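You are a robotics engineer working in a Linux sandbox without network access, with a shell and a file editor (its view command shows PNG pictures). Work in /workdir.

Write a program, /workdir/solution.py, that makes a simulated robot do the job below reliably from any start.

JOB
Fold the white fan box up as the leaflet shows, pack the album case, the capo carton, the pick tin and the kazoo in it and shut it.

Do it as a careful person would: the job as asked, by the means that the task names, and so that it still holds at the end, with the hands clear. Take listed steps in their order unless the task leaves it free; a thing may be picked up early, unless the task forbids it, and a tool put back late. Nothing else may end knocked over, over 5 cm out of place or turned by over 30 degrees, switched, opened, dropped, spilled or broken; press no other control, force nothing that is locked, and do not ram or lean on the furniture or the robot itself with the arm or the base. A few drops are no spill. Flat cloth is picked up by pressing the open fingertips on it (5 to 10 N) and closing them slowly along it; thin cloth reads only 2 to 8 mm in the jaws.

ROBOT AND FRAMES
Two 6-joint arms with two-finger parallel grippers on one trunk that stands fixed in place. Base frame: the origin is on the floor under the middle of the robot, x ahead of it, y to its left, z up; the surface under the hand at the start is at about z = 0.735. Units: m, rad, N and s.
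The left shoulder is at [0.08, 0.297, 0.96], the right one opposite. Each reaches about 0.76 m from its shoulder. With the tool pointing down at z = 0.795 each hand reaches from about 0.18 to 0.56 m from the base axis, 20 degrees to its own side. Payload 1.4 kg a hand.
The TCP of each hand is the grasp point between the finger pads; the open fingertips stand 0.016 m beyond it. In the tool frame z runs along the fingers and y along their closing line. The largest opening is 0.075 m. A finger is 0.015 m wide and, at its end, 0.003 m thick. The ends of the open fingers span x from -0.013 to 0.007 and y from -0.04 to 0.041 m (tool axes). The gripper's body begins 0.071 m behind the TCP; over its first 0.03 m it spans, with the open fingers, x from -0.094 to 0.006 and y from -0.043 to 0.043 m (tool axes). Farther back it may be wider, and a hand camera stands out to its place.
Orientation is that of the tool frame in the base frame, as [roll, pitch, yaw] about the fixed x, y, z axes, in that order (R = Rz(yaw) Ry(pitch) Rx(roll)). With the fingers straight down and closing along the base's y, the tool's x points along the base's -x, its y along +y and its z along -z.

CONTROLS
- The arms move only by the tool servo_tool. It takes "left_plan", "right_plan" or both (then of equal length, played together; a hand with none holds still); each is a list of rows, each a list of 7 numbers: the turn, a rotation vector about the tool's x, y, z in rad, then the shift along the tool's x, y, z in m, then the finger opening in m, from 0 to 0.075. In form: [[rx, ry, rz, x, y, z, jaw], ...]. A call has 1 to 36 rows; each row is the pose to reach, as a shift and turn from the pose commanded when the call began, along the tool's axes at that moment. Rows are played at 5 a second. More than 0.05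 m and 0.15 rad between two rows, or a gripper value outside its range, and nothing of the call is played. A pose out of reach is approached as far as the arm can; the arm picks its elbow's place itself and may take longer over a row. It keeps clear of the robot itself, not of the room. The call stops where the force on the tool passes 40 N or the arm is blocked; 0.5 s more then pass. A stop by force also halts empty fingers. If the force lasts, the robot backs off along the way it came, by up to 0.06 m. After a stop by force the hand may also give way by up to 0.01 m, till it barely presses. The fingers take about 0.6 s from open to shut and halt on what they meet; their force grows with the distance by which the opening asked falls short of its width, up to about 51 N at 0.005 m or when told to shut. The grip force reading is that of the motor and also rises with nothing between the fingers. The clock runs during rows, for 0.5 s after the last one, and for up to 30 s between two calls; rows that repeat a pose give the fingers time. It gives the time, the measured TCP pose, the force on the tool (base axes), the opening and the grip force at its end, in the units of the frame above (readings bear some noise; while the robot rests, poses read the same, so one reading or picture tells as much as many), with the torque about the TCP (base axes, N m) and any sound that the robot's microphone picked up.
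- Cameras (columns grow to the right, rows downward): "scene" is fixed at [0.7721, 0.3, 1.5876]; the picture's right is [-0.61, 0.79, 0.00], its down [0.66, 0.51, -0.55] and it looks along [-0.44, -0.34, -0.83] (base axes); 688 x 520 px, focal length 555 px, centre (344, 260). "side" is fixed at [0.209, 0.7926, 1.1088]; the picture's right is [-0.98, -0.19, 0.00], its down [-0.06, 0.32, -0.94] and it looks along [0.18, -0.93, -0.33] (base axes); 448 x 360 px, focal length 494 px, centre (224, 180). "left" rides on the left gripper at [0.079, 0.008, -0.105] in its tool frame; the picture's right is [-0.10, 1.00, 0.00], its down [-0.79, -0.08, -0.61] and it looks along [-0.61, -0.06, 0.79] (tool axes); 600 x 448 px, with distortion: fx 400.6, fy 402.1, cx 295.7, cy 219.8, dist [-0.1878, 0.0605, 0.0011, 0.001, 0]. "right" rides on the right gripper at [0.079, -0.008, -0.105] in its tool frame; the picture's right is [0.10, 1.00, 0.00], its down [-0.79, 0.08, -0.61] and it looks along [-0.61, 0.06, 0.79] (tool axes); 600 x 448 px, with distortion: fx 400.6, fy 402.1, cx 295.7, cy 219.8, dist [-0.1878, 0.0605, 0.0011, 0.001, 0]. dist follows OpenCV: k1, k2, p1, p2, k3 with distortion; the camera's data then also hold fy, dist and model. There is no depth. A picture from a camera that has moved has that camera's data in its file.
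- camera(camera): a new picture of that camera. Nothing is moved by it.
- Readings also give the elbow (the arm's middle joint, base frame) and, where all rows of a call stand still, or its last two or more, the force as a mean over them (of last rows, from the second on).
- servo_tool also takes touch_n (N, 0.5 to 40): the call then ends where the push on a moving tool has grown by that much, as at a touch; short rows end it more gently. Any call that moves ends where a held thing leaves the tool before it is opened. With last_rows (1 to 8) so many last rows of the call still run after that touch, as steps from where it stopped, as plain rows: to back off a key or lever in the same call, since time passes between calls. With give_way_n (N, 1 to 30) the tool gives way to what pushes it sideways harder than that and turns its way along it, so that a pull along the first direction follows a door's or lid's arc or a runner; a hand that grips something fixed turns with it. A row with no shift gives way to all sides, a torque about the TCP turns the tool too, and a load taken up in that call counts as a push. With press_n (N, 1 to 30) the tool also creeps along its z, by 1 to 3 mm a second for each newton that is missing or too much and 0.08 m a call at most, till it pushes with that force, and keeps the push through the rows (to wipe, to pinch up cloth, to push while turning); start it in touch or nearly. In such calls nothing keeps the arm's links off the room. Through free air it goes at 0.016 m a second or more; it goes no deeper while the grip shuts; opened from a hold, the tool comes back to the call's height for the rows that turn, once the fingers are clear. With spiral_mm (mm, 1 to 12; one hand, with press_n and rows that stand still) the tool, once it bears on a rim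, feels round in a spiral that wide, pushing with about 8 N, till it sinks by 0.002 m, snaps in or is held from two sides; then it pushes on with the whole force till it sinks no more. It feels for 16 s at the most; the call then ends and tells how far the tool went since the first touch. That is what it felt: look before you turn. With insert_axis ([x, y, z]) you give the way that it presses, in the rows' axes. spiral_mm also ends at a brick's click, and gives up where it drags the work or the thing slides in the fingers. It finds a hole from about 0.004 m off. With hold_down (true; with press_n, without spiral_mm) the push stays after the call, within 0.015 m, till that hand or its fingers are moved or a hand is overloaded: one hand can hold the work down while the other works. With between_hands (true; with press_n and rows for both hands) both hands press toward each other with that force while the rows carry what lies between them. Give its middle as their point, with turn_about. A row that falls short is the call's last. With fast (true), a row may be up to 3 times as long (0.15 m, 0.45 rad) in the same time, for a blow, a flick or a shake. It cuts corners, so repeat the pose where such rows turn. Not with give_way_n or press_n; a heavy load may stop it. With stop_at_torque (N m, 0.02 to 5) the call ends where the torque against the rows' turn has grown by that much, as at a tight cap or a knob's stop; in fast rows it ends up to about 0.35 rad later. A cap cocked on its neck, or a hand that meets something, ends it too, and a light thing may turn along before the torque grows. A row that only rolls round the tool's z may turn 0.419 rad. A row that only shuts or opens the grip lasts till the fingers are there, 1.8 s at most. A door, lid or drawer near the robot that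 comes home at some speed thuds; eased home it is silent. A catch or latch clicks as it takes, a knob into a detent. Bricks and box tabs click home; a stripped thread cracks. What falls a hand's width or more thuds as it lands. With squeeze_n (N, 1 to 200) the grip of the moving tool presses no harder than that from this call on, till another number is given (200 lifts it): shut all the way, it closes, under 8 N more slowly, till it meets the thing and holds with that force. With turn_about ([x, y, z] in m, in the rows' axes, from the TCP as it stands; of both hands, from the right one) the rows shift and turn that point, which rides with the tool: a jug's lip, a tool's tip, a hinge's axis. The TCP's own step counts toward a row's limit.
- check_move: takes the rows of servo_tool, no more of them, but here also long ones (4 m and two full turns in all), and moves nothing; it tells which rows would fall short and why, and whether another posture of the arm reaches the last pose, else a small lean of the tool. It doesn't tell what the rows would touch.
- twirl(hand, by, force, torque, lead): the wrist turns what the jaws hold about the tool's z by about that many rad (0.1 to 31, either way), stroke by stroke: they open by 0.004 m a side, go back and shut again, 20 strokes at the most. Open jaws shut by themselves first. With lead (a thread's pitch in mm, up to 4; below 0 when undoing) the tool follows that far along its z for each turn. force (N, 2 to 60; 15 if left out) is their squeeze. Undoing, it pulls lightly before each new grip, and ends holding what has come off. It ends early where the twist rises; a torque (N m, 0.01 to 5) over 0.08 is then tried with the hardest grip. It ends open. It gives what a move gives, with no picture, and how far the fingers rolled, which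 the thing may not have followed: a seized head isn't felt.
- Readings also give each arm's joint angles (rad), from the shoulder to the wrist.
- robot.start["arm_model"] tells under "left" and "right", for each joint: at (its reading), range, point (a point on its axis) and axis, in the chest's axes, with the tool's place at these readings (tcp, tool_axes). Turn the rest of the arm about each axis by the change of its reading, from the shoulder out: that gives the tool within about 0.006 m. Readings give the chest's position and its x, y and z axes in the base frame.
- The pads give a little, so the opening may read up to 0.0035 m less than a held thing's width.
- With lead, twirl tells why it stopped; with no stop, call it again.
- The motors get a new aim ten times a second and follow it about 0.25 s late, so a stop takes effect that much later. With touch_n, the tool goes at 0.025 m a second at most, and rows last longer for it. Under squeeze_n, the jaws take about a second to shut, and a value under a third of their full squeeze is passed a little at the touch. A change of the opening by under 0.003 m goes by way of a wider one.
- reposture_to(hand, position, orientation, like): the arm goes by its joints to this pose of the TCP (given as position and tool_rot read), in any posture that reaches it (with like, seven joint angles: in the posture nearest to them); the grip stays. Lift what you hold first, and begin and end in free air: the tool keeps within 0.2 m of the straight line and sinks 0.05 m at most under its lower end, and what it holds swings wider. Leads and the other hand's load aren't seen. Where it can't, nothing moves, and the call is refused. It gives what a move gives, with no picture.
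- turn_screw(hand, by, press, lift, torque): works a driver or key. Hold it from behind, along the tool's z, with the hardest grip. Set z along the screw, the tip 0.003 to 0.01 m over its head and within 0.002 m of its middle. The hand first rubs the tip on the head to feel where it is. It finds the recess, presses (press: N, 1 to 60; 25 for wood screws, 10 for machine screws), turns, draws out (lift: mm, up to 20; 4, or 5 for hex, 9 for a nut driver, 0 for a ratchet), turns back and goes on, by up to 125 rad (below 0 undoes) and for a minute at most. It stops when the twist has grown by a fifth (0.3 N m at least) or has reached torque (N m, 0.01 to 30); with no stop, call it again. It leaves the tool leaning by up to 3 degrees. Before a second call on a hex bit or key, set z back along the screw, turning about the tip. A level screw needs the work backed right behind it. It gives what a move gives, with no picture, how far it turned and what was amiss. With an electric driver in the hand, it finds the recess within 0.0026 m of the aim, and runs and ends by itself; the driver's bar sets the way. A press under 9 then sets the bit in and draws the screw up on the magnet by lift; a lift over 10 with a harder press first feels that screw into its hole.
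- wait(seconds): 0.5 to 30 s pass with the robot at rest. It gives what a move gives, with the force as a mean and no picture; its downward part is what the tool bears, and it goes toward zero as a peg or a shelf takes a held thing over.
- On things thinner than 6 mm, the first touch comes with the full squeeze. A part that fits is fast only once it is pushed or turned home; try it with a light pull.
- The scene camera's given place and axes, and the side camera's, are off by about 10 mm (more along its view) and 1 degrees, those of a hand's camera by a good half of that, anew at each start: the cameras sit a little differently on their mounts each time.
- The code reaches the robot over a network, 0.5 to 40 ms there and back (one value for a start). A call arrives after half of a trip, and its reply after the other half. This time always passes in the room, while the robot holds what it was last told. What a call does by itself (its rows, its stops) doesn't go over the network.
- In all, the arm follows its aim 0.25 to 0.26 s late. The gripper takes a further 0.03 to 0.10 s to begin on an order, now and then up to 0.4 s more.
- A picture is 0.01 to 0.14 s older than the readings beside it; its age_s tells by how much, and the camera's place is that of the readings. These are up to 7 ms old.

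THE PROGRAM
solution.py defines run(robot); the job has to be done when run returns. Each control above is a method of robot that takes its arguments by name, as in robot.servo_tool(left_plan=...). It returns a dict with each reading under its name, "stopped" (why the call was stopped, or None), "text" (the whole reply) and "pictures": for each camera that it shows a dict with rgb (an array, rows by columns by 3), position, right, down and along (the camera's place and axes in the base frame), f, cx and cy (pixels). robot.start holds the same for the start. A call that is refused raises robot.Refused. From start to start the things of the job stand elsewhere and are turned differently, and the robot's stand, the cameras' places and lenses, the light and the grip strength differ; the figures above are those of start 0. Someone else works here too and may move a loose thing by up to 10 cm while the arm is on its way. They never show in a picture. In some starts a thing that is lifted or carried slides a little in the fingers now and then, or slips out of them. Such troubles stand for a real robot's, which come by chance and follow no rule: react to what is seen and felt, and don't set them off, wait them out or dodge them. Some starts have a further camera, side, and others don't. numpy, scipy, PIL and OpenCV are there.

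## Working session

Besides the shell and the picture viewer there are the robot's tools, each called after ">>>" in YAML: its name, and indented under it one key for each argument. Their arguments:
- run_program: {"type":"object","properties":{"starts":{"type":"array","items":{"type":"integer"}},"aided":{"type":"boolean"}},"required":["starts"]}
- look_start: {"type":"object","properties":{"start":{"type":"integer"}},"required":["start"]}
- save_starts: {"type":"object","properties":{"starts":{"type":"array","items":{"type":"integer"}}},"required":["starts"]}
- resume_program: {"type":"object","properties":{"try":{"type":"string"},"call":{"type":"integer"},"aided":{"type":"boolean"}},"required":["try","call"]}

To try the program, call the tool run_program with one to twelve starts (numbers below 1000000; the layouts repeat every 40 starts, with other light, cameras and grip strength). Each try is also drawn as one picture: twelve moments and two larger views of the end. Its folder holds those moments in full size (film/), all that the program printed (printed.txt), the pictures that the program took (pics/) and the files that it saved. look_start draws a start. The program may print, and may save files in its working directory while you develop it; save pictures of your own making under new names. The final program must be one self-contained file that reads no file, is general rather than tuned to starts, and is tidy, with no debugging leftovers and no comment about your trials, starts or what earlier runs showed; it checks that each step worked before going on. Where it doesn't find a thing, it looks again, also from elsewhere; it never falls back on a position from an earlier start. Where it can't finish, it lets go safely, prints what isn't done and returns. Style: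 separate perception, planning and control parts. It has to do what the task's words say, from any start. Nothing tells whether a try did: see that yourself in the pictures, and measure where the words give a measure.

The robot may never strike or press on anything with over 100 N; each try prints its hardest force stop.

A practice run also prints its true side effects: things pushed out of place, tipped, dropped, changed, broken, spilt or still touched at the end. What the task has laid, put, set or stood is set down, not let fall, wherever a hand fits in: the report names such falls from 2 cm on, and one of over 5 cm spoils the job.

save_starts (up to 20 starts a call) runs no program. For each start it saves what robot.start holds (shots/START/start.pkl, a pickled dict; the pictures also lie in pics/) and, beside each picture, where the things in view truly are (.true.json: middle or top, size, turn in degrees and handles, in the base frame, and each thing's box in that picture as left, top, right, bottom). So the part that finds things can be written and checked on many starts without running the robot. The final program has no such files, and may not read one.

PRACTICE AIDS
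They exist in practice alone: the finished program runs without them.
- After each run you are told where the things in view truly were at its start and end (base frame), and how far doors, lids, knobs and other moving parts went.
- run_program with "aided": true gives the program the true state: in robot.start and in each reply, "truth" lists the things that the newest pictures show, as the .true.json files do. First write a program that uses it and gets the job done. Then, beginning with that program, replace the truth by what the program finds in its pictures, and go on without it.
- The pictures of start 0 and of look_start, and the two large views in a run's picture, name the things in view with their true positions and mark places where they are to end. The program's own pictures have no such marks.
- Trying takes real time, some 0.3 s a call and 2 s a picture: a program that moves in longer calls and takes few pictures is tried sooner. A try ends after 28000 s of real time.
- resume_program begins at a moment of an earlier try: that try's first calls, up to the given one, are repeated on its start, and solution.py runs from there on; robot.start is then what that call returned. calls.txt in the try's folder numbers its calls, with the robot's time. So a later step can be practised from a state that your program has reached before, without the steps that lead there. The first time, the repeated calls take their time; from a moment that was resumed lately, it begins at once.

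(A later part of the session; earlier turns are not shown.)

```bash
cd /workdir && cat dev/lc.py; for r in runs/104_start* runs/102_start*; do n=$(basename $r); echo "== $n"; python dev/lc.py $n 150 260 | grep "roll_inner_wall:2\(0[6-9]\|1[0-9]\)" | head -6 | sed 's/R tip.*| /| /; s/\[ *[0-9]*\. *-*[0-9]*\. *-*[0-9]*\.\] e //' | cut -c1-170; done 2>&1 | head -150
```

```text
"""lc.py run from to : calls with truth; fingertip (reading-corrected, no flex) in the true box frame"""
import sys,pickle; sys.path[:0]=['/workdir/src','/workdir/dev']
from o_job import *
from harness import SH
np.set_printoptions(precision=0,suppress=True,linewidth=220)
L=pickle.load(open(f'/workdir/runs/{sys.argv[1]}/log.pkl','rb')); last={}; lp={}
for c in L['calls']:
    tb,tf=c['truth']; r=c['r']; ch={n:a for n,a in tf.items() if abs(a-last.get(n,0))>1.5}; last.update(ch)
    if not int(sys.argv[2])<=c['n']<=int(sys.argv[3]) or c['name']=='camera': continue
    b=first_belief(); b.mean[:]=c['belief']; s=''
    for h in HANDS:
        t=true_posture(b,h,joints_for(h,tool_reading(r,h))).tool; tip=apply(inverse(c['box'])@t,TIP_Z*Z); aim=apply(inverse(c['box'])@c['aim'][h],TIP_Z*Z)
        k=(tuple(aim.round()),round(r[h+'_width'],3),tuple((tip/3).round()))
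        if k!=lp.get(h): s+=f" {h[0].upper()} tip{tip} aim{aim} F{np.array(r[h+'_contact_force'])@c['box'][:3,:3]} w{r[h+'_width']*1e3:.1f} g{r[h+'_grip_force']:.0f}"
        lp[h]=k
    print(c['n'],''.join(c['at']),'t%.0f'%r['time'],s,'|',tb,'e',(place_of(c['box'])-tb).round(1) if tb is not None else '',' '.join(f'{SH[n]}={a:.0f}' for n,a in ch.items()),r.get('stopped') or '')
== 104_start12
184 roll_inner_wall:211 t454  L tip[ -3. 119.  55.] aim[ -4. 125.  48.] F[-1.  2.  0.] w46.9 g0 | [  1. -10.  -2.] FW=51 WT=71 
185 roll_inner_wall:212 t455  L tip[ -3. 118.  56.] aim[ -4. 125.  48.] F[-1.  2.  0.] w46.9 g0 | [  1. -10.  -2.] NS=92 nfe=89 
186 roll_inner_wall:214 t458  L tip[-3. 85. 51.] aim[-4. 88. 49.] F[-1.  3.  4.] w49.7 g0 | [  1. -10.  -2.] ffe=100 FW=74 WT=84 IW=3 
187 roll_inner_wall:217 t463  L tip[-6. 62. 19.] aim[-4. 63. 24.] F[ 1. -1. -1.] w52.0 g1 | [ -0. -10.  -3.] FS=89 ffe=90 FW=89 IW=45 stopped in row 21 (left hand): the h
188 roll_inner_wall:217 t464  L tip[-8. 68. 18.] aim[-4. 63. 24.] F[2. 0. 8.] w52.0 g1 | [ -1. -11.  -3.] WT=87 
189 roll_inner_wall:219 t467  L tip[-7. 70. 20.] aim[-4. 72. 15.] F[-1.  3. -2.] w23.6 g2 | [ -1. -11.  -3.] WT=97 IW=63 
== 104_start15
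183 roll_inner_wall:211 t477  L tip[ -3. 120.  52.] aim[ -4. 125.  48.] F[-1.  2.  0.] w46.4 g0 | [-5.  2.  0.] FW=49 WT=70 
184 roll_inner_wall:212 t480  | [-6.  3.  0.] NS=92 nfe=89 
185 roll_inner_wall:214 t482  L tip[-4. 86. 48.] aim[-4. 87. 48.] F[-1.  4.  4.] w50.6 g0 | [-6.  3. -0.] ffe=96 FW=73 WT=81 
186 roll_inner_wall:217 t487  L tip[-7. 59. 25.] aim[-4. 62. 23.] F[-0.  6. 14.] w54.1 g13 | [-6.  2. -1.] FS=92 ffe=106 FW=88 WT=75 IW=35 
187 roll_inner_wall:217 t492  L tip[-19.  63.  11.] aim[-4. 62. 23.] F[-1.  3. 12.] w52.4 g1 | [-6.  2. -0.] FS=88 ffe=90 WT=79 IW=51 
188 roll_inner_wall:219 t495  L tip[-16.  70.   1.] aim[-4. 72. 14.] F[-4.  4. -1.] w22.7 g2 | [-7.  2. -0.] WT=85 IW=80 
== 104_start16
204 roll_inner_wall:211 t523  L tip[ -2. 118.  57.] aim[ -4. 126.  48.] F[-1.  2.  0.] w46.2 g0 | [-7. -1. -0.] FW=51 WT=71 
205 roll_inner_wall:212 t524  | [-7. -1. -0.] NS=92 nfe=89 
206 roll_inner_wall:214 t527  L tip[-4. 84. 52.] aim[-4. 88. 49.] F[-1.  3.  3.] w49.9 g0 | [-7. -1. -0.] ffe=96 FW=71 WT=85 IW=3 
207 roll_inner_wall:217 t533  L tip[-5. 60. 32.] aim[-4. 63. 24.] F[-1.  8. 16.] w53.8 g14 | [-8.  0. -0.] FS=92 ffe=110 FW=88 WT=75 IW=32 
208 roll_inner_wall:217 t537  L tip[-16.  63.  16.] aim[-4. 63. 24.] F[-1.  4. 14.] w52.9 g1 | [-8. -0. -0.] FS=90 ffe=89 FW=86 WT=86 IW=44 
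209 roll_inner_wall:219 t538  L tip[-13.  61.  18.] aim[-4. 72. 15.] F[0. 0. 0.] w47.6 g6 | [-9. -0. -0.] IW=47 stopped in row 2 (left hand): the force on the tool passed
== 104_start18
165 roll_inner_wall:211 t411  L tip[ 17. 121.  52.] aim[ 16. 125.  48.] F[-1.  1. -1.] w46.5 g0 | [-3.  8.  0.] FW=50 WT=70 
166 roll_inner_wall:212 t413  L tip[ 17. 120.  53.] aim[ 16. 125.  48.] F[-0.  1. -1.] w46.5 g0 | [-3.  8.  0.] NS=92 nfe=89 
167 roll_inner_wall:214 t416  L tip[15. 85. 51.] aim[16. 88. 49.] F[-2.  4.  3.] w50.4 g0 | [-3.  8.  0.] ffe=100 FW=75 WT=80 
168 roll_inner_wall:217 t421  L tip[13. 59. 29.] aim[16. 63. 24.] F[-2.  8. 17.] w52.8 g7 | [-4.  9.  0.] FS=92 ffe=111 FW=89 WT=72 IW=36 
169 roll_inner_wall:217 t425  L tip[ 2. 58. 19.] aim[16. 63. 24.] F[ 0.  0. -0.] w52.5 g2 | [-6.  8.  1.] FS=89 ffe=90 WT=87 IW=38 stopped in row 18 (left hand): the forc
184 roll_inner_wall:211 t450  L tip[ -5. 115.  48.] aim[ -4. 121.  45.] F[-1.  1.  1.] w46.2 g0 | [-1.  6.  1.] FW=52 WT=70 
== 104_start22
195 roll_inner_wall:211 t514  L tip[ 17. 120.  52.] aim[ 16. 125.  48.] F[-1.  1.  0.] w46.9 g0 | [ 4. 10.  1.] FW=49 WT=69 
196 roll_inner_wall:212 t516  L tip[ 17. 120.  53.] aim[ 16. 125.  48.] F[-1.  2. -1.] w46.9 g0 | [ 3. 10.  1.] NS=92 nfe=88 
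197 roll_inner_wall:214 t519  L tip[17. 84. 50.] aim[16. 88. 48.] F[-1.  3.  3.] w49.8 g0 | [ 3. 10.  0.] ffe=99 FW=73 WT=82 IW=3 
198 roll_inner_wall:217 t524  L tip[14. 57. 34.] aim[16. 62. 23.] F[ 0.  8. 16.] w54.1 g22 | [4. 9. 0.] FS=92 ffe=117 FW=88 WT=79 IW=23 
199 roll_inner_wall:217 t529  L tip[ 8. 58. 16.] aim[16. 62. 23.] F[-0.  2. 13.] w53.0 g2 | [3. 9. 0.] FS=90 ffe=89 WT=89 IW=38 
200 roll_inner_wall:219 t532  L tip[10. 67.  7.] aim[16. 72. 14.] F[-2.  1. -0.] w24.3 g7 | [3. 9. 0.] IW=73 
== 104_start23
178 roll_inner_wall:211 t429  L tip[ 15. 120.  51.] aim[ 16. 125.  48.] F[-0.  1. -1.] w46.8 g0 | [-8. -9. -1.] FW=48 WT=70 
179 roll_inner_wall:212 t431  | [-8. -9. -2.] NS=92 nfe=88 
180 roll_inner_wall:214 t434  L tip[15. 84. 48.] aim[16. 88. 48.] F[-3.  4.  3.] w50.8 g0 | [-8. -9. -2.] ffe=100 FW=74 WT=81 
181 roll_inner_wall:217 t438  L tip[14. 57. 38.] aim[16. 62. 23.] F[1. 0. 1.] w55.2 g2 | [-10.  -9.  -2.] FS=89 ffe=108 FW=88 WT=78 IW=20 stopped in row 20 (left hand): t
182 roll_inner_wall:217 t439  L tip[15. 58. 31.] aim[16. 62. 23.] F[-1.  1.  2.] w54.7 g0 | [-12.  -9.  -2.] FS=91 ffe=98 WT=88 stopped in row 3 (left hand): the force on
197 roll_inner_wall:211 t463  L tip[ -5. 115.  49.] aim[ -4. 123.  46.] F[-1.  1.  0.] w46.8 g0 | [ -6. -10.  -2.] FW=54 WT=68 
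== 104_start24
202 roll_inner_wall:211 t520  L tip[ 15. 117.  49.] aim[ 16. 125.  48.] F[ 2.  2. -1.] w46.4 g0 | [-4. 16.  2.] nfe=81 FW=48 WT=72 
203 roll_inner_wall:212 t521  | [-4. 16.  2.] NS=92 nfe=88 
204 roll_inner_wall:214 t524  L tip[14. 83. 48.] aim[16. 88. 49.] F[1. 3. 1.] w50.4 g0 | [-4. 16.  2.] ffe=101 FW=75 WT=78 
205 roll_inner_wall:217 t528  L tip[ 7. 56. 16.] aim[16. 63. 24.] F[ 1. -0.  0.] w52.0 g2 | [-7. 16.  2.] FS=90 ffe=90 FW=89 WT=96 IW=30 stopped in row 19 (left hand): th
206 roll_inner_wall:217 t530  L tip[ 6. 55. 10.] aim[16. 63. 24.] F[ 1.  3. 13.] w51.6 g0 | [-6. 16.  2.]  
207 roll_inner_wall:219 t532  L tip[ 7. 64.  3.] aim[16. 72. 15.] F[-3.  3.  2.] w26.4 g13 | [-6. 16.  2.] IW=63 
== 104_start29
201 roll_inner_wall:211 t526  L tip[ -3. 119.  53.] aim[ -4. 125.  48.] F[-0.  0. -1.] w46.2 g0 | [-9. -3. -0.] FW=50 WT=70 
202 roll_inner_wall:212 t527  | [-10.  -3.  -0.] NS=92 nfe=89 
203 roll_inner_wall:214 t530  L tip[-5. 85. 50.] aim[-4. 88. 49.] F[-2.  2.  3.] w49.3 g0 | [-10.  -3.  -0.] ffe=97 FW=73 WT=81 
204 roll_inner_wall:217 t535  L tip[-8. 58. 29.] aim[-4. 63. 24.] F[-2.  8. 15.] w54.1 g18 | [-10.  -2.  -0.] FS=92 ffe=110 FW=88 WT=76 IW=30 
205 roll_inner_wall:217 t540  L tip[-24.  60.  12.] aim[-4. 63. 24.] F[-2.  5. 14.] w52.4 g0 | [-10.  -2.   0.] FS=88 ffe=90 WT=80 IW=50 
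206 roll_inner_wall:219 t543  L tip[-18.  69.   4.] aim[-4. 72. 15.] F[-3.  3.  0.] w24.1 g2 | [-11.  -2.   0.] WT=86 IW=77 
== 104_start31
173 roll_inner_wall:211 t438  L tip[ -3. 120.  53.] aim[ -4. 125.  48.] F[-1.  1. -0.] w46.4 g0 | [-15.   0.  -1.] FW=48 WT=71 
174 roll_inner_wall:212 t439  | [-15.   0.  -1.] NS=92 nfe=88 
175 roll_inner_wall:214 t442  L tip[-5. 84. 51.] aim[-4. 88. 49.] F[-1.  3.  2.] w50.4 g0 | [-15.   0.  -1.] ffe=102 FW=75 WT=80 
176 roll_inner_wall:217 t446  L tip[-2. 58. 39.] aim[-4. 63. 24.] F[1. 0. 2.] w55.0 g0 | [-19.   1.  -1.] FS=89 ffe=108 FW=88 WT=78 IW=22 stopped in row 19 (left hand): t
177 roll_inner_wall:217 t448  L tip[-8. 60. 14.] aim[-4. 63. 24.] F[-1.  5. 12.] w52.1 g1 | [-20.   1.  -2.] ffe=90 WT=97 IW=32 
178 roll_inner_wall:219 t451  L tip[-8. 65.  5.] aim[-4. 72. 15.] F[-1.  3. -1.] w26.4 g19 | [-20.   1.  -2.] IW=63 
== 104_start32
219 roll_inner_wall:211 t569  L tip[ -3. 119.  53.] aim[ -4. 125.  48.] F[-1.  2. -0.] w46.4 g0 | [-7. -7. -2.] FW=48 WT=71 
220 roll_inner_wall:212 t570  L tip[ -3. 118.  53.] aim[ -4. 125.  48.] F[-1.  1.  0.] w46.4 g0 | [-8. -6. -2.] NS=92 nfe=88 
221 roll_inner_wall:214 t573  L tip[-5. 84. 49.] aim[-4. 87. 48.] F[-1.  2.  3.] w50.4 g0 | [-8. -6. -2.] ffe=96 FW=70 WT=84 IW=3 
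222 roll_inner_wall:217 t578  L tip[-7. 59. 31.] aim[-4. 62. 23.] F[-1.  8. 17.] w54.2 g20 | [-8. -6. -3.] FS=92 ffe=115 FW=88 WT=79 IW=24 
223 roll_inner_wall:217 t583  L tip[-11.  59.  13.] aim[-4. 62. 23.] F[-1.  2. 11.] w52.5 g1 | [-9. -5. -2.] FS=90 ffe=89 WT=86 IW=42 
224 roll_inner_wall:219 t586  L tip[-11.  66.   4.] aim[-4. 72. 14.] F[-2. -0.  1.] w27.0 g1 | [-9. -5. -2.] IW=75 
== 104_start33
176 roll_inner_wall:211 t444  L tip[ -2. 121.  51.] aim[ -4. 125.  48.] F[-0.  2. -1.] w46.2 g0 | [ 0. -8. -2.] FW=48 WT=71 
177 roll_inner_wall:212 t446  | [ 0. -8. -2.] NS=92 nfe=88 
178 roll_inner_wall:214 t449  L tip[-3. 85. 50.] aim[-4. 87. 48.] F[0. 2. 2.] w50.0 g0 | [ 0. -8. -2.] ffe=98 FW=72 WT=83 IW=3 
179 roll_inner_wall:217 t454  L tip[-4. 58. 33.] aim[-4. 62. 23.] F[-2. 10. 18.] w54.8 g27 | [ 0. -7. -2.] FS=92 ffe=116 FW=88 WT=78 IW=25 
180 roll_inner_wall:217 t459  L tip[-9. 59. 15.] aim[-4. 62. 23.] F[ 0.  2. 12.] w52.5 g1 | [-0. -7. -1.] ffe=90 WT=89 IW=39 
181 roll_inner_wall:219 t462  L tip[-6. 65.  8.] aim[-4. 72. 14.] F[ 3. -2.  2.] w27.0 g2 | [-2. -7. -1.] FS=89 IW=70 stopped in row 12 (left hand): the held thing left t
== 104_start35
191 roll_inner_wall:211 t475  L tip[ 16. 120.  52.] aim[ 16. 125.  48.] F[-1.  1. -1.] w47.0 g0 | [0. 6. 1.] FW=51 WT=70 
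192 roll_inner_wall:212 t477  | [0. 6. 1.] NS=92 nfe=89 
193 roll_inner_wall:214 t480  L tip[14. 84. 49.] aim[16. 88. 49.] F[-3.  4.  3.] w50.0 g0 | [0. 6. 1.] ffe=101 FW=76 WT=80 
194 roll_inner_wall:217 t484  L tip[14. 59. 35.] aim[16. 63. 24.] F[-1.  1.  2.] w52.7 g3 | [-3.  6.  0.] FS=89 ffe=98 FW=88 IW=26 stopped in row 20 (left hand): the held
195 roll_inner_wall:217 t485  L tip[17. 61. 35.] aim[16. 63. 24.] F[-1.  1.  1.] w53.3 g7 | [-5.  6.  0.] ffe=91 WT=87 IW=19 stopped in row 2 (left hand): the held thing 
196 roll_inner_wall:217 t486  L tip[ 8. 59. 13.] aim[16. 63. 24.] F[ 0.  2. 11.] w52.4 g1 | [-5.  6.  0.] WT=96 IW=32 
== 102_start12
201 roll_inner_wall:206 t502  L tip[-12.  65.   8.] aim[-5. 72. 15.] F[-1.  1.  0.] w24.2 g0 | [-2. -3. -2.] NS=89 WT=76 IW=94 
210 roll_inner_wall:209 t521  L tip[-2. 79. 93.] aim[-4. 78. 92.] F[-1.  1. -1.] w29.9 g0 | [-4. -7. -1.]  
211 roll_inner_wall:210 t523  | [-4. -7. -1.]  
== 102_start15
188 roll_inner_wall:206 t510  L tip[-11.  68.   3.] aim[-4. 72. 14.] F[-1.  2. -1.] w24.2 g2 | [-9.  4.  1.] NS=89 WT=82 IW=81 
195 roll_inner_wall:209 t528  L tip[-4. 78. 90.] aim[-4. 78. 91.] F[-2.  2. -1.] w29.7 g0 | [-13.   2.   1.]  
196 roll_inner_wall:210 t530  L tip[-4. 78. 92.] aim[-4. 78. 91.] F[-0.  0. -0.] w29.7 g0 | [-13.   2.   1.]  
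== 102_start16
250 roll_inner_wall:206 t589  L tip[-13.  70.  10.] aim[-9. 73. 15.] F[-1.  3.  0.] w25.0 g6 | [-6. -1. -1.] ffe=90 
256 roll_inner_wall:209 t601  L tip[-4. 75. 95.] aim[-4. 78. 92.] F[ 0.  1. -0.] w30.4 g0 | [-10.   4.  -1.]  
257 roll_inner_wall:210 t603  | [-10.   4.  -1.]  
== 102_start17
193 roll_inner_wall:206 t474  L tip[-20.  68.   4.] aim[-5. 72. 15.] F[-2.  2.  2.] w26.1 g20 | [0. 9. 2.]  
198 roll_inner_wall:209 t485  L tip[-7. 78. 91.] aim[-4. 78. 92.] F[-1.  0. -0.] w29.4 g0 | [-2. 14.  3.]  
199 roll_inner_wall:210 t487  L tip[-8. 77. 91.] aim[-4. 78. 92.] F[-0.  0. -1.] w29.4 g0 | [-2. 14.  3.]  
== 102_start18
202 roll_inner_wall:206 t495  L tip[-19.  63.   7.] aim[-5. 72. 16.] F[-3.  1.  2.] w25.9 g19 | [-3. 10.  1.]  
210 roll_inner_wall:209 t511  L tip[-3. 79. 93.] aim[-5. 78. 93.] F[ 3. -1. -1.] w30.1 g0 | [-10.  12.   3.]  
211 roll_inner_wall:210 t513  | [-10.  12.   3.]  
== 102_start20
204 roll_inner_wall:206 t508  L tip[-15.  67.   4.] aim[-5. 72. 14.] F[0. 0. 0.] w24.1 g2 | [-11.  -8.  -2.]  stopped in row 1 (left hand): the held thing left the tool; 
205 roll_inner_wall:206 t510  L tip[-11.  65.   6.] aim[-5. 72. 14.] F[-1.  2.  0.] w24.1 g2 | [-14.  -8.  -2.]  
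208 roll_inner_wall:209 t514  L tip[-7. 76. 94.] aim[-4. 78. 91.] F[ 3. -3. -1.] w29.9 g0 | [-17.  -4.  -2.]  
209 roll_inner_wall:210 t516  | [-17.  -4.  -2.]  
== 102_start21
== 102_start26
185 roll_inner_wall:206 t475  L tip[-21.  63.   9.] aim[-5. 72. 16.] F[-2.  1.  1.] w26.3 g19 | [ 0. 13.  2.]  
189 roll_inner_wall:209 t483  L tip[-2. 77. 96.] aim[-5. 78. 93.] F[ 2. -1. -1.] w29.6 g0 | [-4. 19.  3.]  
190 roll_inner_wall:210 t485  L tip[-3. 76. 96.] aim[-5. 78. 93.] F[ 0. -0. -0.] w29.6 g0 | [-4. 19.  3.]  
== 102_start28
202 roll_inner_wall:206 t502  L tip[-8. 66. 11.] aim[-5. 72. 16.] F[ 2. -2.  0.] w22.2 g7 | [-16.  -3.  -2.] NS=89 
211 roll_inner_wall:209 t519  L tip[-5. 79. 96.] aim[-5. 78. 93.] F[-0.  1. -1.] w30.4 g0 | [-16.  -7.  -1.]  
212 roll_inner_wall:210 t521  | [-16.  -7.  -1.]  
== 102_start35
206 roll_inner_wall:206 t512  L tip[-15.  65.   8.] aim[-7. 72. 16.] F[-1.  3.  2.] w25.6 g19 | [-3. 10.  1.]  
210 roll_inner_wall:209 t520  L tip[-6. 78. 91.] aim[-5. 78. 93.] F[ 1. -1. -1.] w30.1 g0 | [-5. 12.  2.]  
211 roll_inner_wall:210 t522  | [-5. 12.  2.]  
== 102_start38
215 roll_inner_wall:206 t536  L tip[ 4. 70.  8.] aim[12. 75. 16.] F[-1.  3. -0.] w24.2 g2 | [-2.  7.  2.] NS=90 WT=86 IW=78 
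219 roll_inner_wall:209 t544  L tip[13. 76. 95.] aim[15. 78. 93.] F[ 1. -2. -1.] w29.7 g0 | [-4. 13.  4.]  
220 roll_inner_wall:210 t546  L tip[14. 77. 95.] aim[15. 78. 93.] F[ 0. -0. -2.] w29.7 g0 | [-4. 13.  4.]  
== 102_start8
221 roll_inner_wall:206 t521  L tip[-17.  68.   6.] aim[-10.  73.  15.] F[-1.  2.  0.] w23.2 g10 | [8. 7. 2.] NS=89 WT=87 IW=77 
226 roll_inner_wall:209 t532  L tip[-5. 79. 93.] aim[-4. 78. 92.] F[ 0. -0. -1.] w30.2 g0 | [4. 8. 2.]  
227 roll_inner_wall:210 t534  | [4. 8. 2.]  
```

```bash
cd /workdir && cat src/j_planner.py
```

```text
from g_tracker import *
from i_styles import *
# ======================================================================================================================
# Planning: which hand does a step in which style, where the box must be for it, and how the hands get there
# ======================================================================================================================

AMPLE = 25.0       # mm of margin beyond which more is of no use
PLACES = grid(np.arange(270, 571, 25), np.arange(-345, -19, 25), np.arange(-40, 31, 10))
LOW_CARRY, HIGH_CARRY = 45.0, 74.0     # heights of a good's underside over the other goods and over the box's walls
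PARKED = {hand: pose(DOWN, (270, 390 * SIDE[hand], 1000)) for hand in HANDS}

EARS = ("near back ear", "far back ear", "far front ear", "near front ear")
EARS_IN = {**WALLS_UP, **dict.fromkeys(EARS, 84)}
FRONT_UP = {**EARS_IN, "front wall": 45, "wall top": 3, "inner wall": 3}
LOCKED = {"far wall": 89, "near wall": 89, "front wall": 89.5, "wall top": 82, "inner wall": 97.5,
          "far front ear": 89.6, "near front ear": 89.6}
TRAY = {**EARS_IN, **LOCKED}
TILTED = {**TRAY, "base": 34}
WINGS = ("near wing", "far wing")
WINGS_UP = {**dict.fromkeys(WINGS, 91), "flap": 66}
OPEN_BOX = {**TRAY, **WINGS_UP, "back wall": 34}


@dataclass
class Task:
    """A step with the state of the folds at it. A team has a list of parts to choose from for each hand in it."""
    name: str
    folds: dict
    teams: list


def folding_task(kind, name, folds):
    """At the flap, the side to which the fingers widen keeps off the wings."""
    alongs = {facing: {"wall": (-20, 25, -50), "wing": (-220,), "flap": facing * np.array([-12, -38, 8])}[name.split()[-1]]
              for facing in (-1, 1)}
    lean_cost = {Lifter: 0.5, Bender: 0.15, Overfolder: 0.5}[kind]
    parts = [kind(name, Stance(hand, crease_frame(name, along, folds), facing, lean), lean_cost * abs(lean) + order)
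             for hand in HANDS for facing in (-1, 1) for order, along in enumerate(alongs[facing]) for lean in (0, 10, 20, -10)]
    return Task(f"{kind.__name__} {name}", folds, [[parts]])


def pressers(hand, spots, force, away):
    """Parts that hold the box down, with the hand leaning away along v from the other one."""
    return [Presser(hand, spot, pointing(yaw, lean_u, -away * lean_v), force, 0.05 * lean_u + 0.03 * abs(yaw))
            for spot in spots for yaw in (0, -30 * away) for lean_u in (5, 20) for lean_v in (20, 35)]


def ear_task(name):
    teams = []
    for hand, spots, away in (("right", ((-20, 180), (40, 180)), 1), ("left", ((0, -150), (0, -220)), -1)):
        sweepers = [Sweeper(hand, name, pointing(yaw, lean_u, lean_v), 5 * (abs(yaw) > 90))
                    for yaw, lean_u, lean_v in grid(range(-135, 136, 45), (-10, 0, 12, 24), away * np.array([-12, 0, 12, 24]))]
        teams.append([sorted(sweepers, key=lambda part: part.cost)[:45], pressers(OTHER[hand], spots, 12, away)])
    return Task("Sweeper " + name, WALLS_UP, teams)


def wall_holders(folds):
    frame = crease_frame("near wall", -40, folds)
    return [WallHolder("near wall", folds["near wall"], Stance("right", frame, -1, lean), 0.2 * abs(lean - 33))
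            for lean in (33, 25, 40)]


def front_stances(spots, leans=(18, 10, 26, 34)):
    """Stances of the left hand at the front wall, with their costs."""
    return [(lengthwise("left", u, lean), 0.3 * abs(lean - leans[0]) + 0.05 * abs(u - spots[0]))
            for u in spots for lean in leans]


def pinching_task(folds):
    pinchers = [Pincher(name, folds[name], Stance(hand, crease_frame(name, along, folds), facing, lean), 0.1 * abs(lean))
                for name in PANEL_REACH if 60 < folds.get(name, 0) < 100 and name != "flap"
                for along in ((-25, 25) if "wall" in name else (-220,))
                for hand in HANDS for facing in (-1, 1) for lean in (0, 15, 30, -15)]
    return Task("Pincher", folds, [[pinchers]])


def dragging_task(folds):
    spots = [(u, v) for u, v in ((0, -40), (-35, -40), (0, -110)) if folds["base"] < 5 and folds["back wall"] < 5]
    return Task("Dragger", folds, [[[Presser(hand, spot, pointing(yaw, lean), 10, 0.1 * lean - 0.1 * spot[0])
                                     for hand in HANDS for spot in spots for yaw in (-90, 0, 90) for lean in (0, 20, 35)]]])


def looking_task(hand, yaw, lean_u, lean_v, spot, height, folds):
    parts = [Looker(hand, np.add(spot, (u, v)), pointing(yaw + turned, lean_u + 10 * lean, lean_v - 8 * SIDE[hand] * lean),
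                    height + rise, abs(u) / 25 + abs(v) / 20 + 2 * lean + rise / 20 + abs(turned) / 10)
             for u, v, lean, rise, turned in grid((-60, 0, 60), (-80, 0, 80), (0, 2), (0, 70), (-30, 0, 30))]
    return Task("look", folds, [[parts]])


def handlers(good, hand, frame, leans, tilts, gap):
    return [Handler(good, Stance(hand, frame, facing, lean), tilt, gap)
            for facing in (-1, 1) for lean in leans for tilt in tilts if good.size[0] * abs(sin(tilt)) < good.size[2] - 2.5]


def placing_task(good, hand):
    parts = handlers(good, hand, good.place_in_box, (15, 22, 29, 8, 0), (0, -6, 6, -12, 12, -18, 18), 3)
    for part in parts:
        part.cost += 1.5 * part.crowding()
    return Task(f"Handler {hand} {good.name}", OPEN_BOX, [[[part for part in parts if part.crowding() < 10]]])


def picking_task(good, frame, placer):
    """For a good at a frame in the box frame. It's taken with the lean that it's set down with, or nearly so."""
    in_box = block_distance(frame[:3, 3], *PACKING_SPACE) < 0
    parts = handlers(good, placer.hand, frame, placer.stance.lean + np.array([0, -8, 8]), range(-36, 37, 6), 7 if in_box else 13)
    for part in parts:
        part.cost = 0.5 * abs(part.tilt) + abs(part.stance.lean - placer.stance.lean)
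    return Task("Picker", OPEN_BOX, [[parts]])


def make_tasks():
    """The tasks of each stage of the job."""
    stages = {}
    for name in WALLS_UP:
        stages[name] = [folding_task(kind, name, {}) for kind in (Lifter, Bender)]
    for name in EARS:
        stages[name] = [ear_task(name)]
    stages["front wall"] = [Task("Scooper", EARS_IN, [
        [[Scooper(*stance) for stance in front_stances((-15, 0))], wall_holders(EARS_IN)]])]
    stages["wall top"] = [Task("Creaser", FRONT_UP, [
        [[Creaser(*stance) for stance in front_stances((0, -15))], wall_holders(FRONT_UP)]])]
    stages["inner wall"] = [
        Task("Roller", FRONT_UP, [[[Roller(*stance) for stance in front_stances((10, -10))], wall_holders(FRONT_UP)]]),
        Task("Seater", TRAY, [[[Seater(*stance) for stance in front_stances((10, -10))]]]),
        Task("TopPresser", TRAY, [[[TopPresser(*stance) for stance in front_stances((0,))]]])]
    back_holders = [Presser("right", (u, -112), pointing(yaw, lean_u, 33), 13, 0.1 * abs(lean_u - 15) + cost)
                    for u, cost in ((-5, 0), (9, 1), (30, 20)) for yaw in (0, 25) for lean_u in (5, 15, 25)]
    lid_holders = [Presser("right", (u, v), pointing(yaw, lean_u, 25), 13, 0.1 * abs(lean_u - 15), 150)
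                   for u in (-5, 25) for v in (-165, -195) for yaw in (0, 25) for lean_u in (5, 15, 25)]
    stages["back wall"], again = ([Task(f"Tilter {start}", folds, [
        [[Tilter(*stance, start) for stance in front_stances((-40, -10))], holders]])]
        for start, folds, holders in ((0, TRAY, back_holders), (28, {**TILTED, **WINGS_UP}, lid_holders)))
    for name in (*WINGS, "flap"):
        kinds = (Lifter, Bender, Overfolder) if "wing" in name else (Lifter, Bender)
        stages[name] = [folding_task(kind, name, {**TILTED, **WINGS_UP}) for kind in kinds]
    stages["tray"] = [Task("Leveller", {**TILTED, **WINGS_UP}, [[[Leveller(*stance) for stance in front_stances((-30, 0))]]])]
    for name, good in GOODS.items():
        stages[name] = [placing_task(good, "left")]
    lid_pushers = [LidPusher(lengthwise("right", 5, lean), 0.3 * abs(lean - 20)) for lean in (20, 10, 30)]
    stages["lid"] = [Task("Tucker", OPEN_BOX, [[[Tucker(*stance) for stance in front_stances((0,))], lid_pushers]])]
    return stages, again


def spun_between(first, last, degrees):
    """Poses on the straight way between two, of whose turn so many degrees are about the vertical."""
    unspun = pose(turn(Z, -degrees) @ last[:3, :3], last[:3, 3])
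    shares = np.linspace(0, 1, 3 + int(max(separation(first, last)[0] / 35, abs(degrees) / 20)))
    poses = np.array([between(first, unspun, share) for share in shares])
    poses[:, :3, :3] = [turn(Z, share * degrees) for share in shares] @ poses[:, :3, :3]
    return poses


def hand_points(opening):
    return np.vstack([finger_points(opening, -1)[:4], finger_points(opening, 1)[:4],
                      *(corners(*block) for block in hand_blocks(opening))])


def gap_to_card(tools, jaws, card):
    """For each tool pose in the box frame, the gap from the gripper, above its fingers, to the card and the table."""
    gaps = []
    for tool, jaw in zip(tools, jaws):
        local, blocks = within(tool, card), hand_blocks(jaw)
        gaps.append(min(min(block_distance(local, *block).min(), apply(tool, corners(*block))[:, 2].min() - CARD)
                        for block in blocks))
    return np.array(gaps)


class Planner:
    def __init__(self, tracker):
        self.tracker, self.room = tracker, None
        self.stages, self.tilting_again = make_tasks()
        self.previews, self.maps = {}, {}

    def preview(self, task, part):
        """A part's poses, wrenches and openings, and its gap to the parts of the box that it has to leave alone."""
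        if part not in self.previews:
            tools, wrenches, jaws = path_points(part.preview())
            self.previews[part] = tools, wrenches, jaws, gap_to_card(tools, jaws, card_points(task.folds, part.works)).min()
        return self.previews[part]

    def postures(self, task, part, frames):
        """A part's true and commanded postures for each of an array of box frames."""
        tools, wrenches, _, _ = self.preview(task, part)
        posture = Posture(part.hand, joints_for(part.hand, frames[:, None] @ tools))
        torques = posture.torques(turned_wrench(frames, wrenches))
        errors = self.tracker.belief[part.hand + " joints"]
        return posture, Posture(part.hand, posture.joints - errors + torques * JOINT_GIVE), torques

    def margins(self, task, part, frames):
        """By how many mm, up to AMPLE, a part keeps within all limits, for each of an array of box frames."""
        tools, _, jaws, gap = self.preview(task, part)
        readings = joints_for(part.hand, frames[:, None] @ tools) - self.tracker.belief[part.hand + " joints"]
        margins = np.minimum(reach_margin(readings).min(1), min(AMPLE, 3 * (gap - 3)))
        for point in part.footing:
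            margins = np.minimum(margins, apply(frames, point)[:, 0] - self.room.edge)
        hopeful = margins > -15
        if hopeful.any():
            posture, commanded, torques = self.postures(task, part, frames[hopeful])
            points = apply(posture.tool, np.array([hand_points(jaw) for jaw in jaws]))
            clearance = (self.room.thing_distance if part.at_goods else self.room.clearance)(points)
            margins[hopeful] = np.min([
                margins[hopeful], reach_margin(commanded.joints).min(1) + 5,
                np.minimum(body_distance(posture.tool), body_distance(commanded.tool)).min(1) - 10,
                (3000 - np.abs(torques[..., 3:]).max((1, 2))) / 30, 1.5 * (clearance.min((1, 2)) - 4)], 0)
        return margins

    @staticmethod
    def worth(margins, cost):
        """Styles are told apart by their cost only where there is room for that."""
        return np.where(margins > 0, margins * AMPLE / (AMPLE + cost), margins)

    def room_margins(self, folds, frames):
        """The same for the box itself, which has to lie on the table, clear of everything."""
        fallen = [{**folds, "base": 0, "back wall": folds["base"]}] if folds.get("base", 0) > 5 else []
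        points = apply(frames, np.vstack([card_points(state)[::2] for state in (folds, *fallen)]))
        balance = apply(frames, np.array([(0, 20, 0), (0, -170, 0)]))[..., 0].min(1) - self.room.edge - 20
        return np.min([2 * self.room.clearance(points).min(1), block_distance(points, *MOUNTING_PLATE).min(1),
                       balance, np.full(len(frames), AMPLE)], 0)

    def hopes(self, task):
        """For each of PLACES, a task's worth if the arms were never in each other's way."""
        if task.name not in self.maps:
            frames = on_table(PLACES)
            worths = self.room_margins(task.folds, frames)
            free = worths > 0
            teams = [np.min([np.max([self.worth(self.margins(task, part, frames[free]), part.cost) for part in parts], 0)
                             for parts in team], 0) for team in task.teams]
            worths[free] = np.minimum(worths[free], np.max(teams, 0))
            self.maps[task.name] = worths
        return self.maps[task.name]

    def gap_between(self, task, parts, frame):
        """The least gap between the arms while they play two parts together."""
        both = [self.postures(task, part, frame[None])[:2] for part in parts]
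        count = max(posture.joints.shape[1] for posture, _ in both)
        moments = [np.vstack([one.joints[0, np.minimum(np.arange(count), one.joints.shape[1] - 1)] for one in postures])
                   for postures in both]
        return arm_distance(*(Posture(part.hand, joints) for part, joints in zip(parts, moments))).min()

    def choose(self, task, frames, extra_cost=lambda part: 0.0):
        """The worth of the best parts for a task that is done at each of these box frames, and those parts."""
        options = []
        for team in task.teams:
            ranks = [sorted(((self.worth(self.margins(task, part, frames).min(), part.cost + extra_cost(part)), part)
                             for part in parts), key=lambda rank: -rank[0])[:12] for parts in team]
            options += [(min(worths), sum(worths), parts) for worths, parts in (zip(*c) for c in itertools.product(*ranks))]
        best = (-np.inf, ())
        for worth, _, parts in sorted(options, key=lambda option: option[:2], reverse=True)[:60]:
            if worth <= best[0]:
                break
            if len(parts) == 2:
                worth = min(worth, 2 * (self.gap_between(task, parts, frames[0]) - 12))
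            best = max(best, (worth, parts), key=lambda option: option[0])
        return best

    def plan_handling(self, good, frame):
        """The best parts to pick a good from a frame and to set it into its slot; none if no hand can do both."""
        box, options = self.tracker.box, [(-14.0, ())]
        for task in (self.stages[good.name][0], placing_task(good, "right")):
            parts = task.teams[0][0]
            for lean in {part.stance.lean for part in parts}:
                placing = replace(task, teams=[[[part for part in parts if part.stance.lean == lean]]])
                worth, (placer,) = self.choose(placing, box[None])
                if worth > 0:
                    other, (picker,) = self.choose(picking_task(good, inverse(box) @ frame, placer), box[None])
                    options.append((min(worth, other) * (1 + 0.02 * (worth + other)) if other > 0 else other, (picker, placer)))
            if max(worth for worth, _ in options) > 0:
                break
        return max(options, key=lambda option: option[0])[1]

    def way_over(self, start, end):
        """A way between two places of a good that stays low but over the box, and turns the way that the wrist can."""
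        tools = [handler.at(HIGH_CARRY - handler.rest[2, 3]).tool for handler in (start, end)]
        spin = place_of(tools[1] @ inverse(tools[0]))[2]
        path = max((spun_between(*tools, degrees) for degrees in (spin, spin - 360 * np.sign(spin))),
                   key=lambda poses: min(-40, reach_margin(joints_for(start.hand, self.tracker.box @ poses)).min()))
        gaps = np.linalg.norm(card_points(self.tracker.folds)[:, :2] - path[:, None, :2, 3], axis=-1).min(1)
        first, *ways = (Way(shifted(tool, dip * Z), stride=25)
                        for tool, dip in zip(path, np.interp(gaps, (95, 130), (0, LOW_CARRY - HIGH_CARRY))))
        return [start.at(3, (0, 0), rows=2), start.at(22, stride=12), replace(first, stride=12), *ways, Way(rows=2)]

    def rate(self, tasks, place):
        return min(self.choose(task, on_table([place]))[0] for task in tasks)

    def best_place(self, tasks, later, folds):
        """The worth and the place of the box, folded as it is, that is best for tasks and good for the later stages."""
        worths = np.min([self.room_margins(folds, on_table(PLACES))] + [self.hopes(task) for task in tasks], 0)
        if not pinching_task(folds).teams[0][0]:
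            turns = np.abs(PLACES[:, 2] - self.tracker.belief["box"][2])
            worths[turns > turns.min() + 1] = -np.inf
        gains, lasting = -0.005 * np.linalg.norm((PLACES - self.tracker.belief["box"]) * [1, 1, 4], axis=1), worths
        for stage in later:
            lasting = np.min([lasting] + [self.hopes(task) for task in stage], 0)
            gains += 0.2 * np.clip(lasting, 0, 15)
        best = (-np.inf, -np.inf, None)
        for index in np.argsort(-(worths + gains))[:12]:
            if worths[index] + gains[index] <= best[0]:
                break
            worth = min(worths[index], self.rate(tasks, PLACES[index]))
            best = max(best, (worth + gains[index], worth, PLACES[index]), key=lambda option: option[0])
        return best[1:]

    def plan_carry(self, goal, folds, extra_cost):
        """The part that slides the box farthest toward the goal, and the places on its way."""
        start = self.tracker.belief["box"]
        pinching, dragging = (pinching_task(folds), goal - start), (dragging_task(folds), (goal - start) * [1, 1, 0])
        for (task, step), share in ((pinching, 1), (pinching, 0.7), (dragging, 1), (pinching, 0.4), (dragging, 0.5), (pinching, 0.2)):
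            places = np.linspace(start, start + share * step, 5)
            worth, parts = self.choose(task, on_table(places), extra_cost)
            if worth > 2 and length(step) > (8 if task is pinching[0] else 14):
                return parts[0], places
        return None, None

    def route(self, posture, goal, other, opening):
        """The least gap and the poses of a way by the joints that bows up as far as needed to keep clear."""
        end = joints_for(posture.hand, goal)
        count = 2 + int(np.abs(end - posture.joints).max() / 0.1)
        shares = np.linspace(0, 1, count + 1)[:, None]
        card = apply(self.tracker.box, card_points(self.tracker.folds))
        blade = ((-40, -opening / 2 - 10, -54), (6, opening / 2 + 10, TIP_Z))
        best = (-np.inf, None)
        for bow in (0, 0.08, 0.18, 0.3, 0.5):
            joints = posture.joints + shares * (end - posture.joints)
            joints[:, 1:3] -= bow * np.minimum(1, 4 * np.minimum(shares, 1 - shares)) * [0.6, 0.6]
            way = Posture(posture.hand, joints)
            points, local = apply(way.tool, hand_points(opening)), within(way.tool, card)
            gaps = np.array([
                body_distance(way.tool), arm_distance(way, other), self.room.clearance(points).min(1),
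                points[..., 2].min(1) - TABLE_Z - 25, reach_margin(joints) + 25,
                np.min([block_distance(local, *block).min(1) for block in hand_blocks(opening) + [blade]], 0)])
            gap = (gaps - np.minimum(gaps[:, [0, -1]].min(1) - 2, 30)[:, None]).min()
            if gap > best[0] + 2:
                best = (gap, way.tool[1:])
            if gap >= 0:
                break
        return best
```

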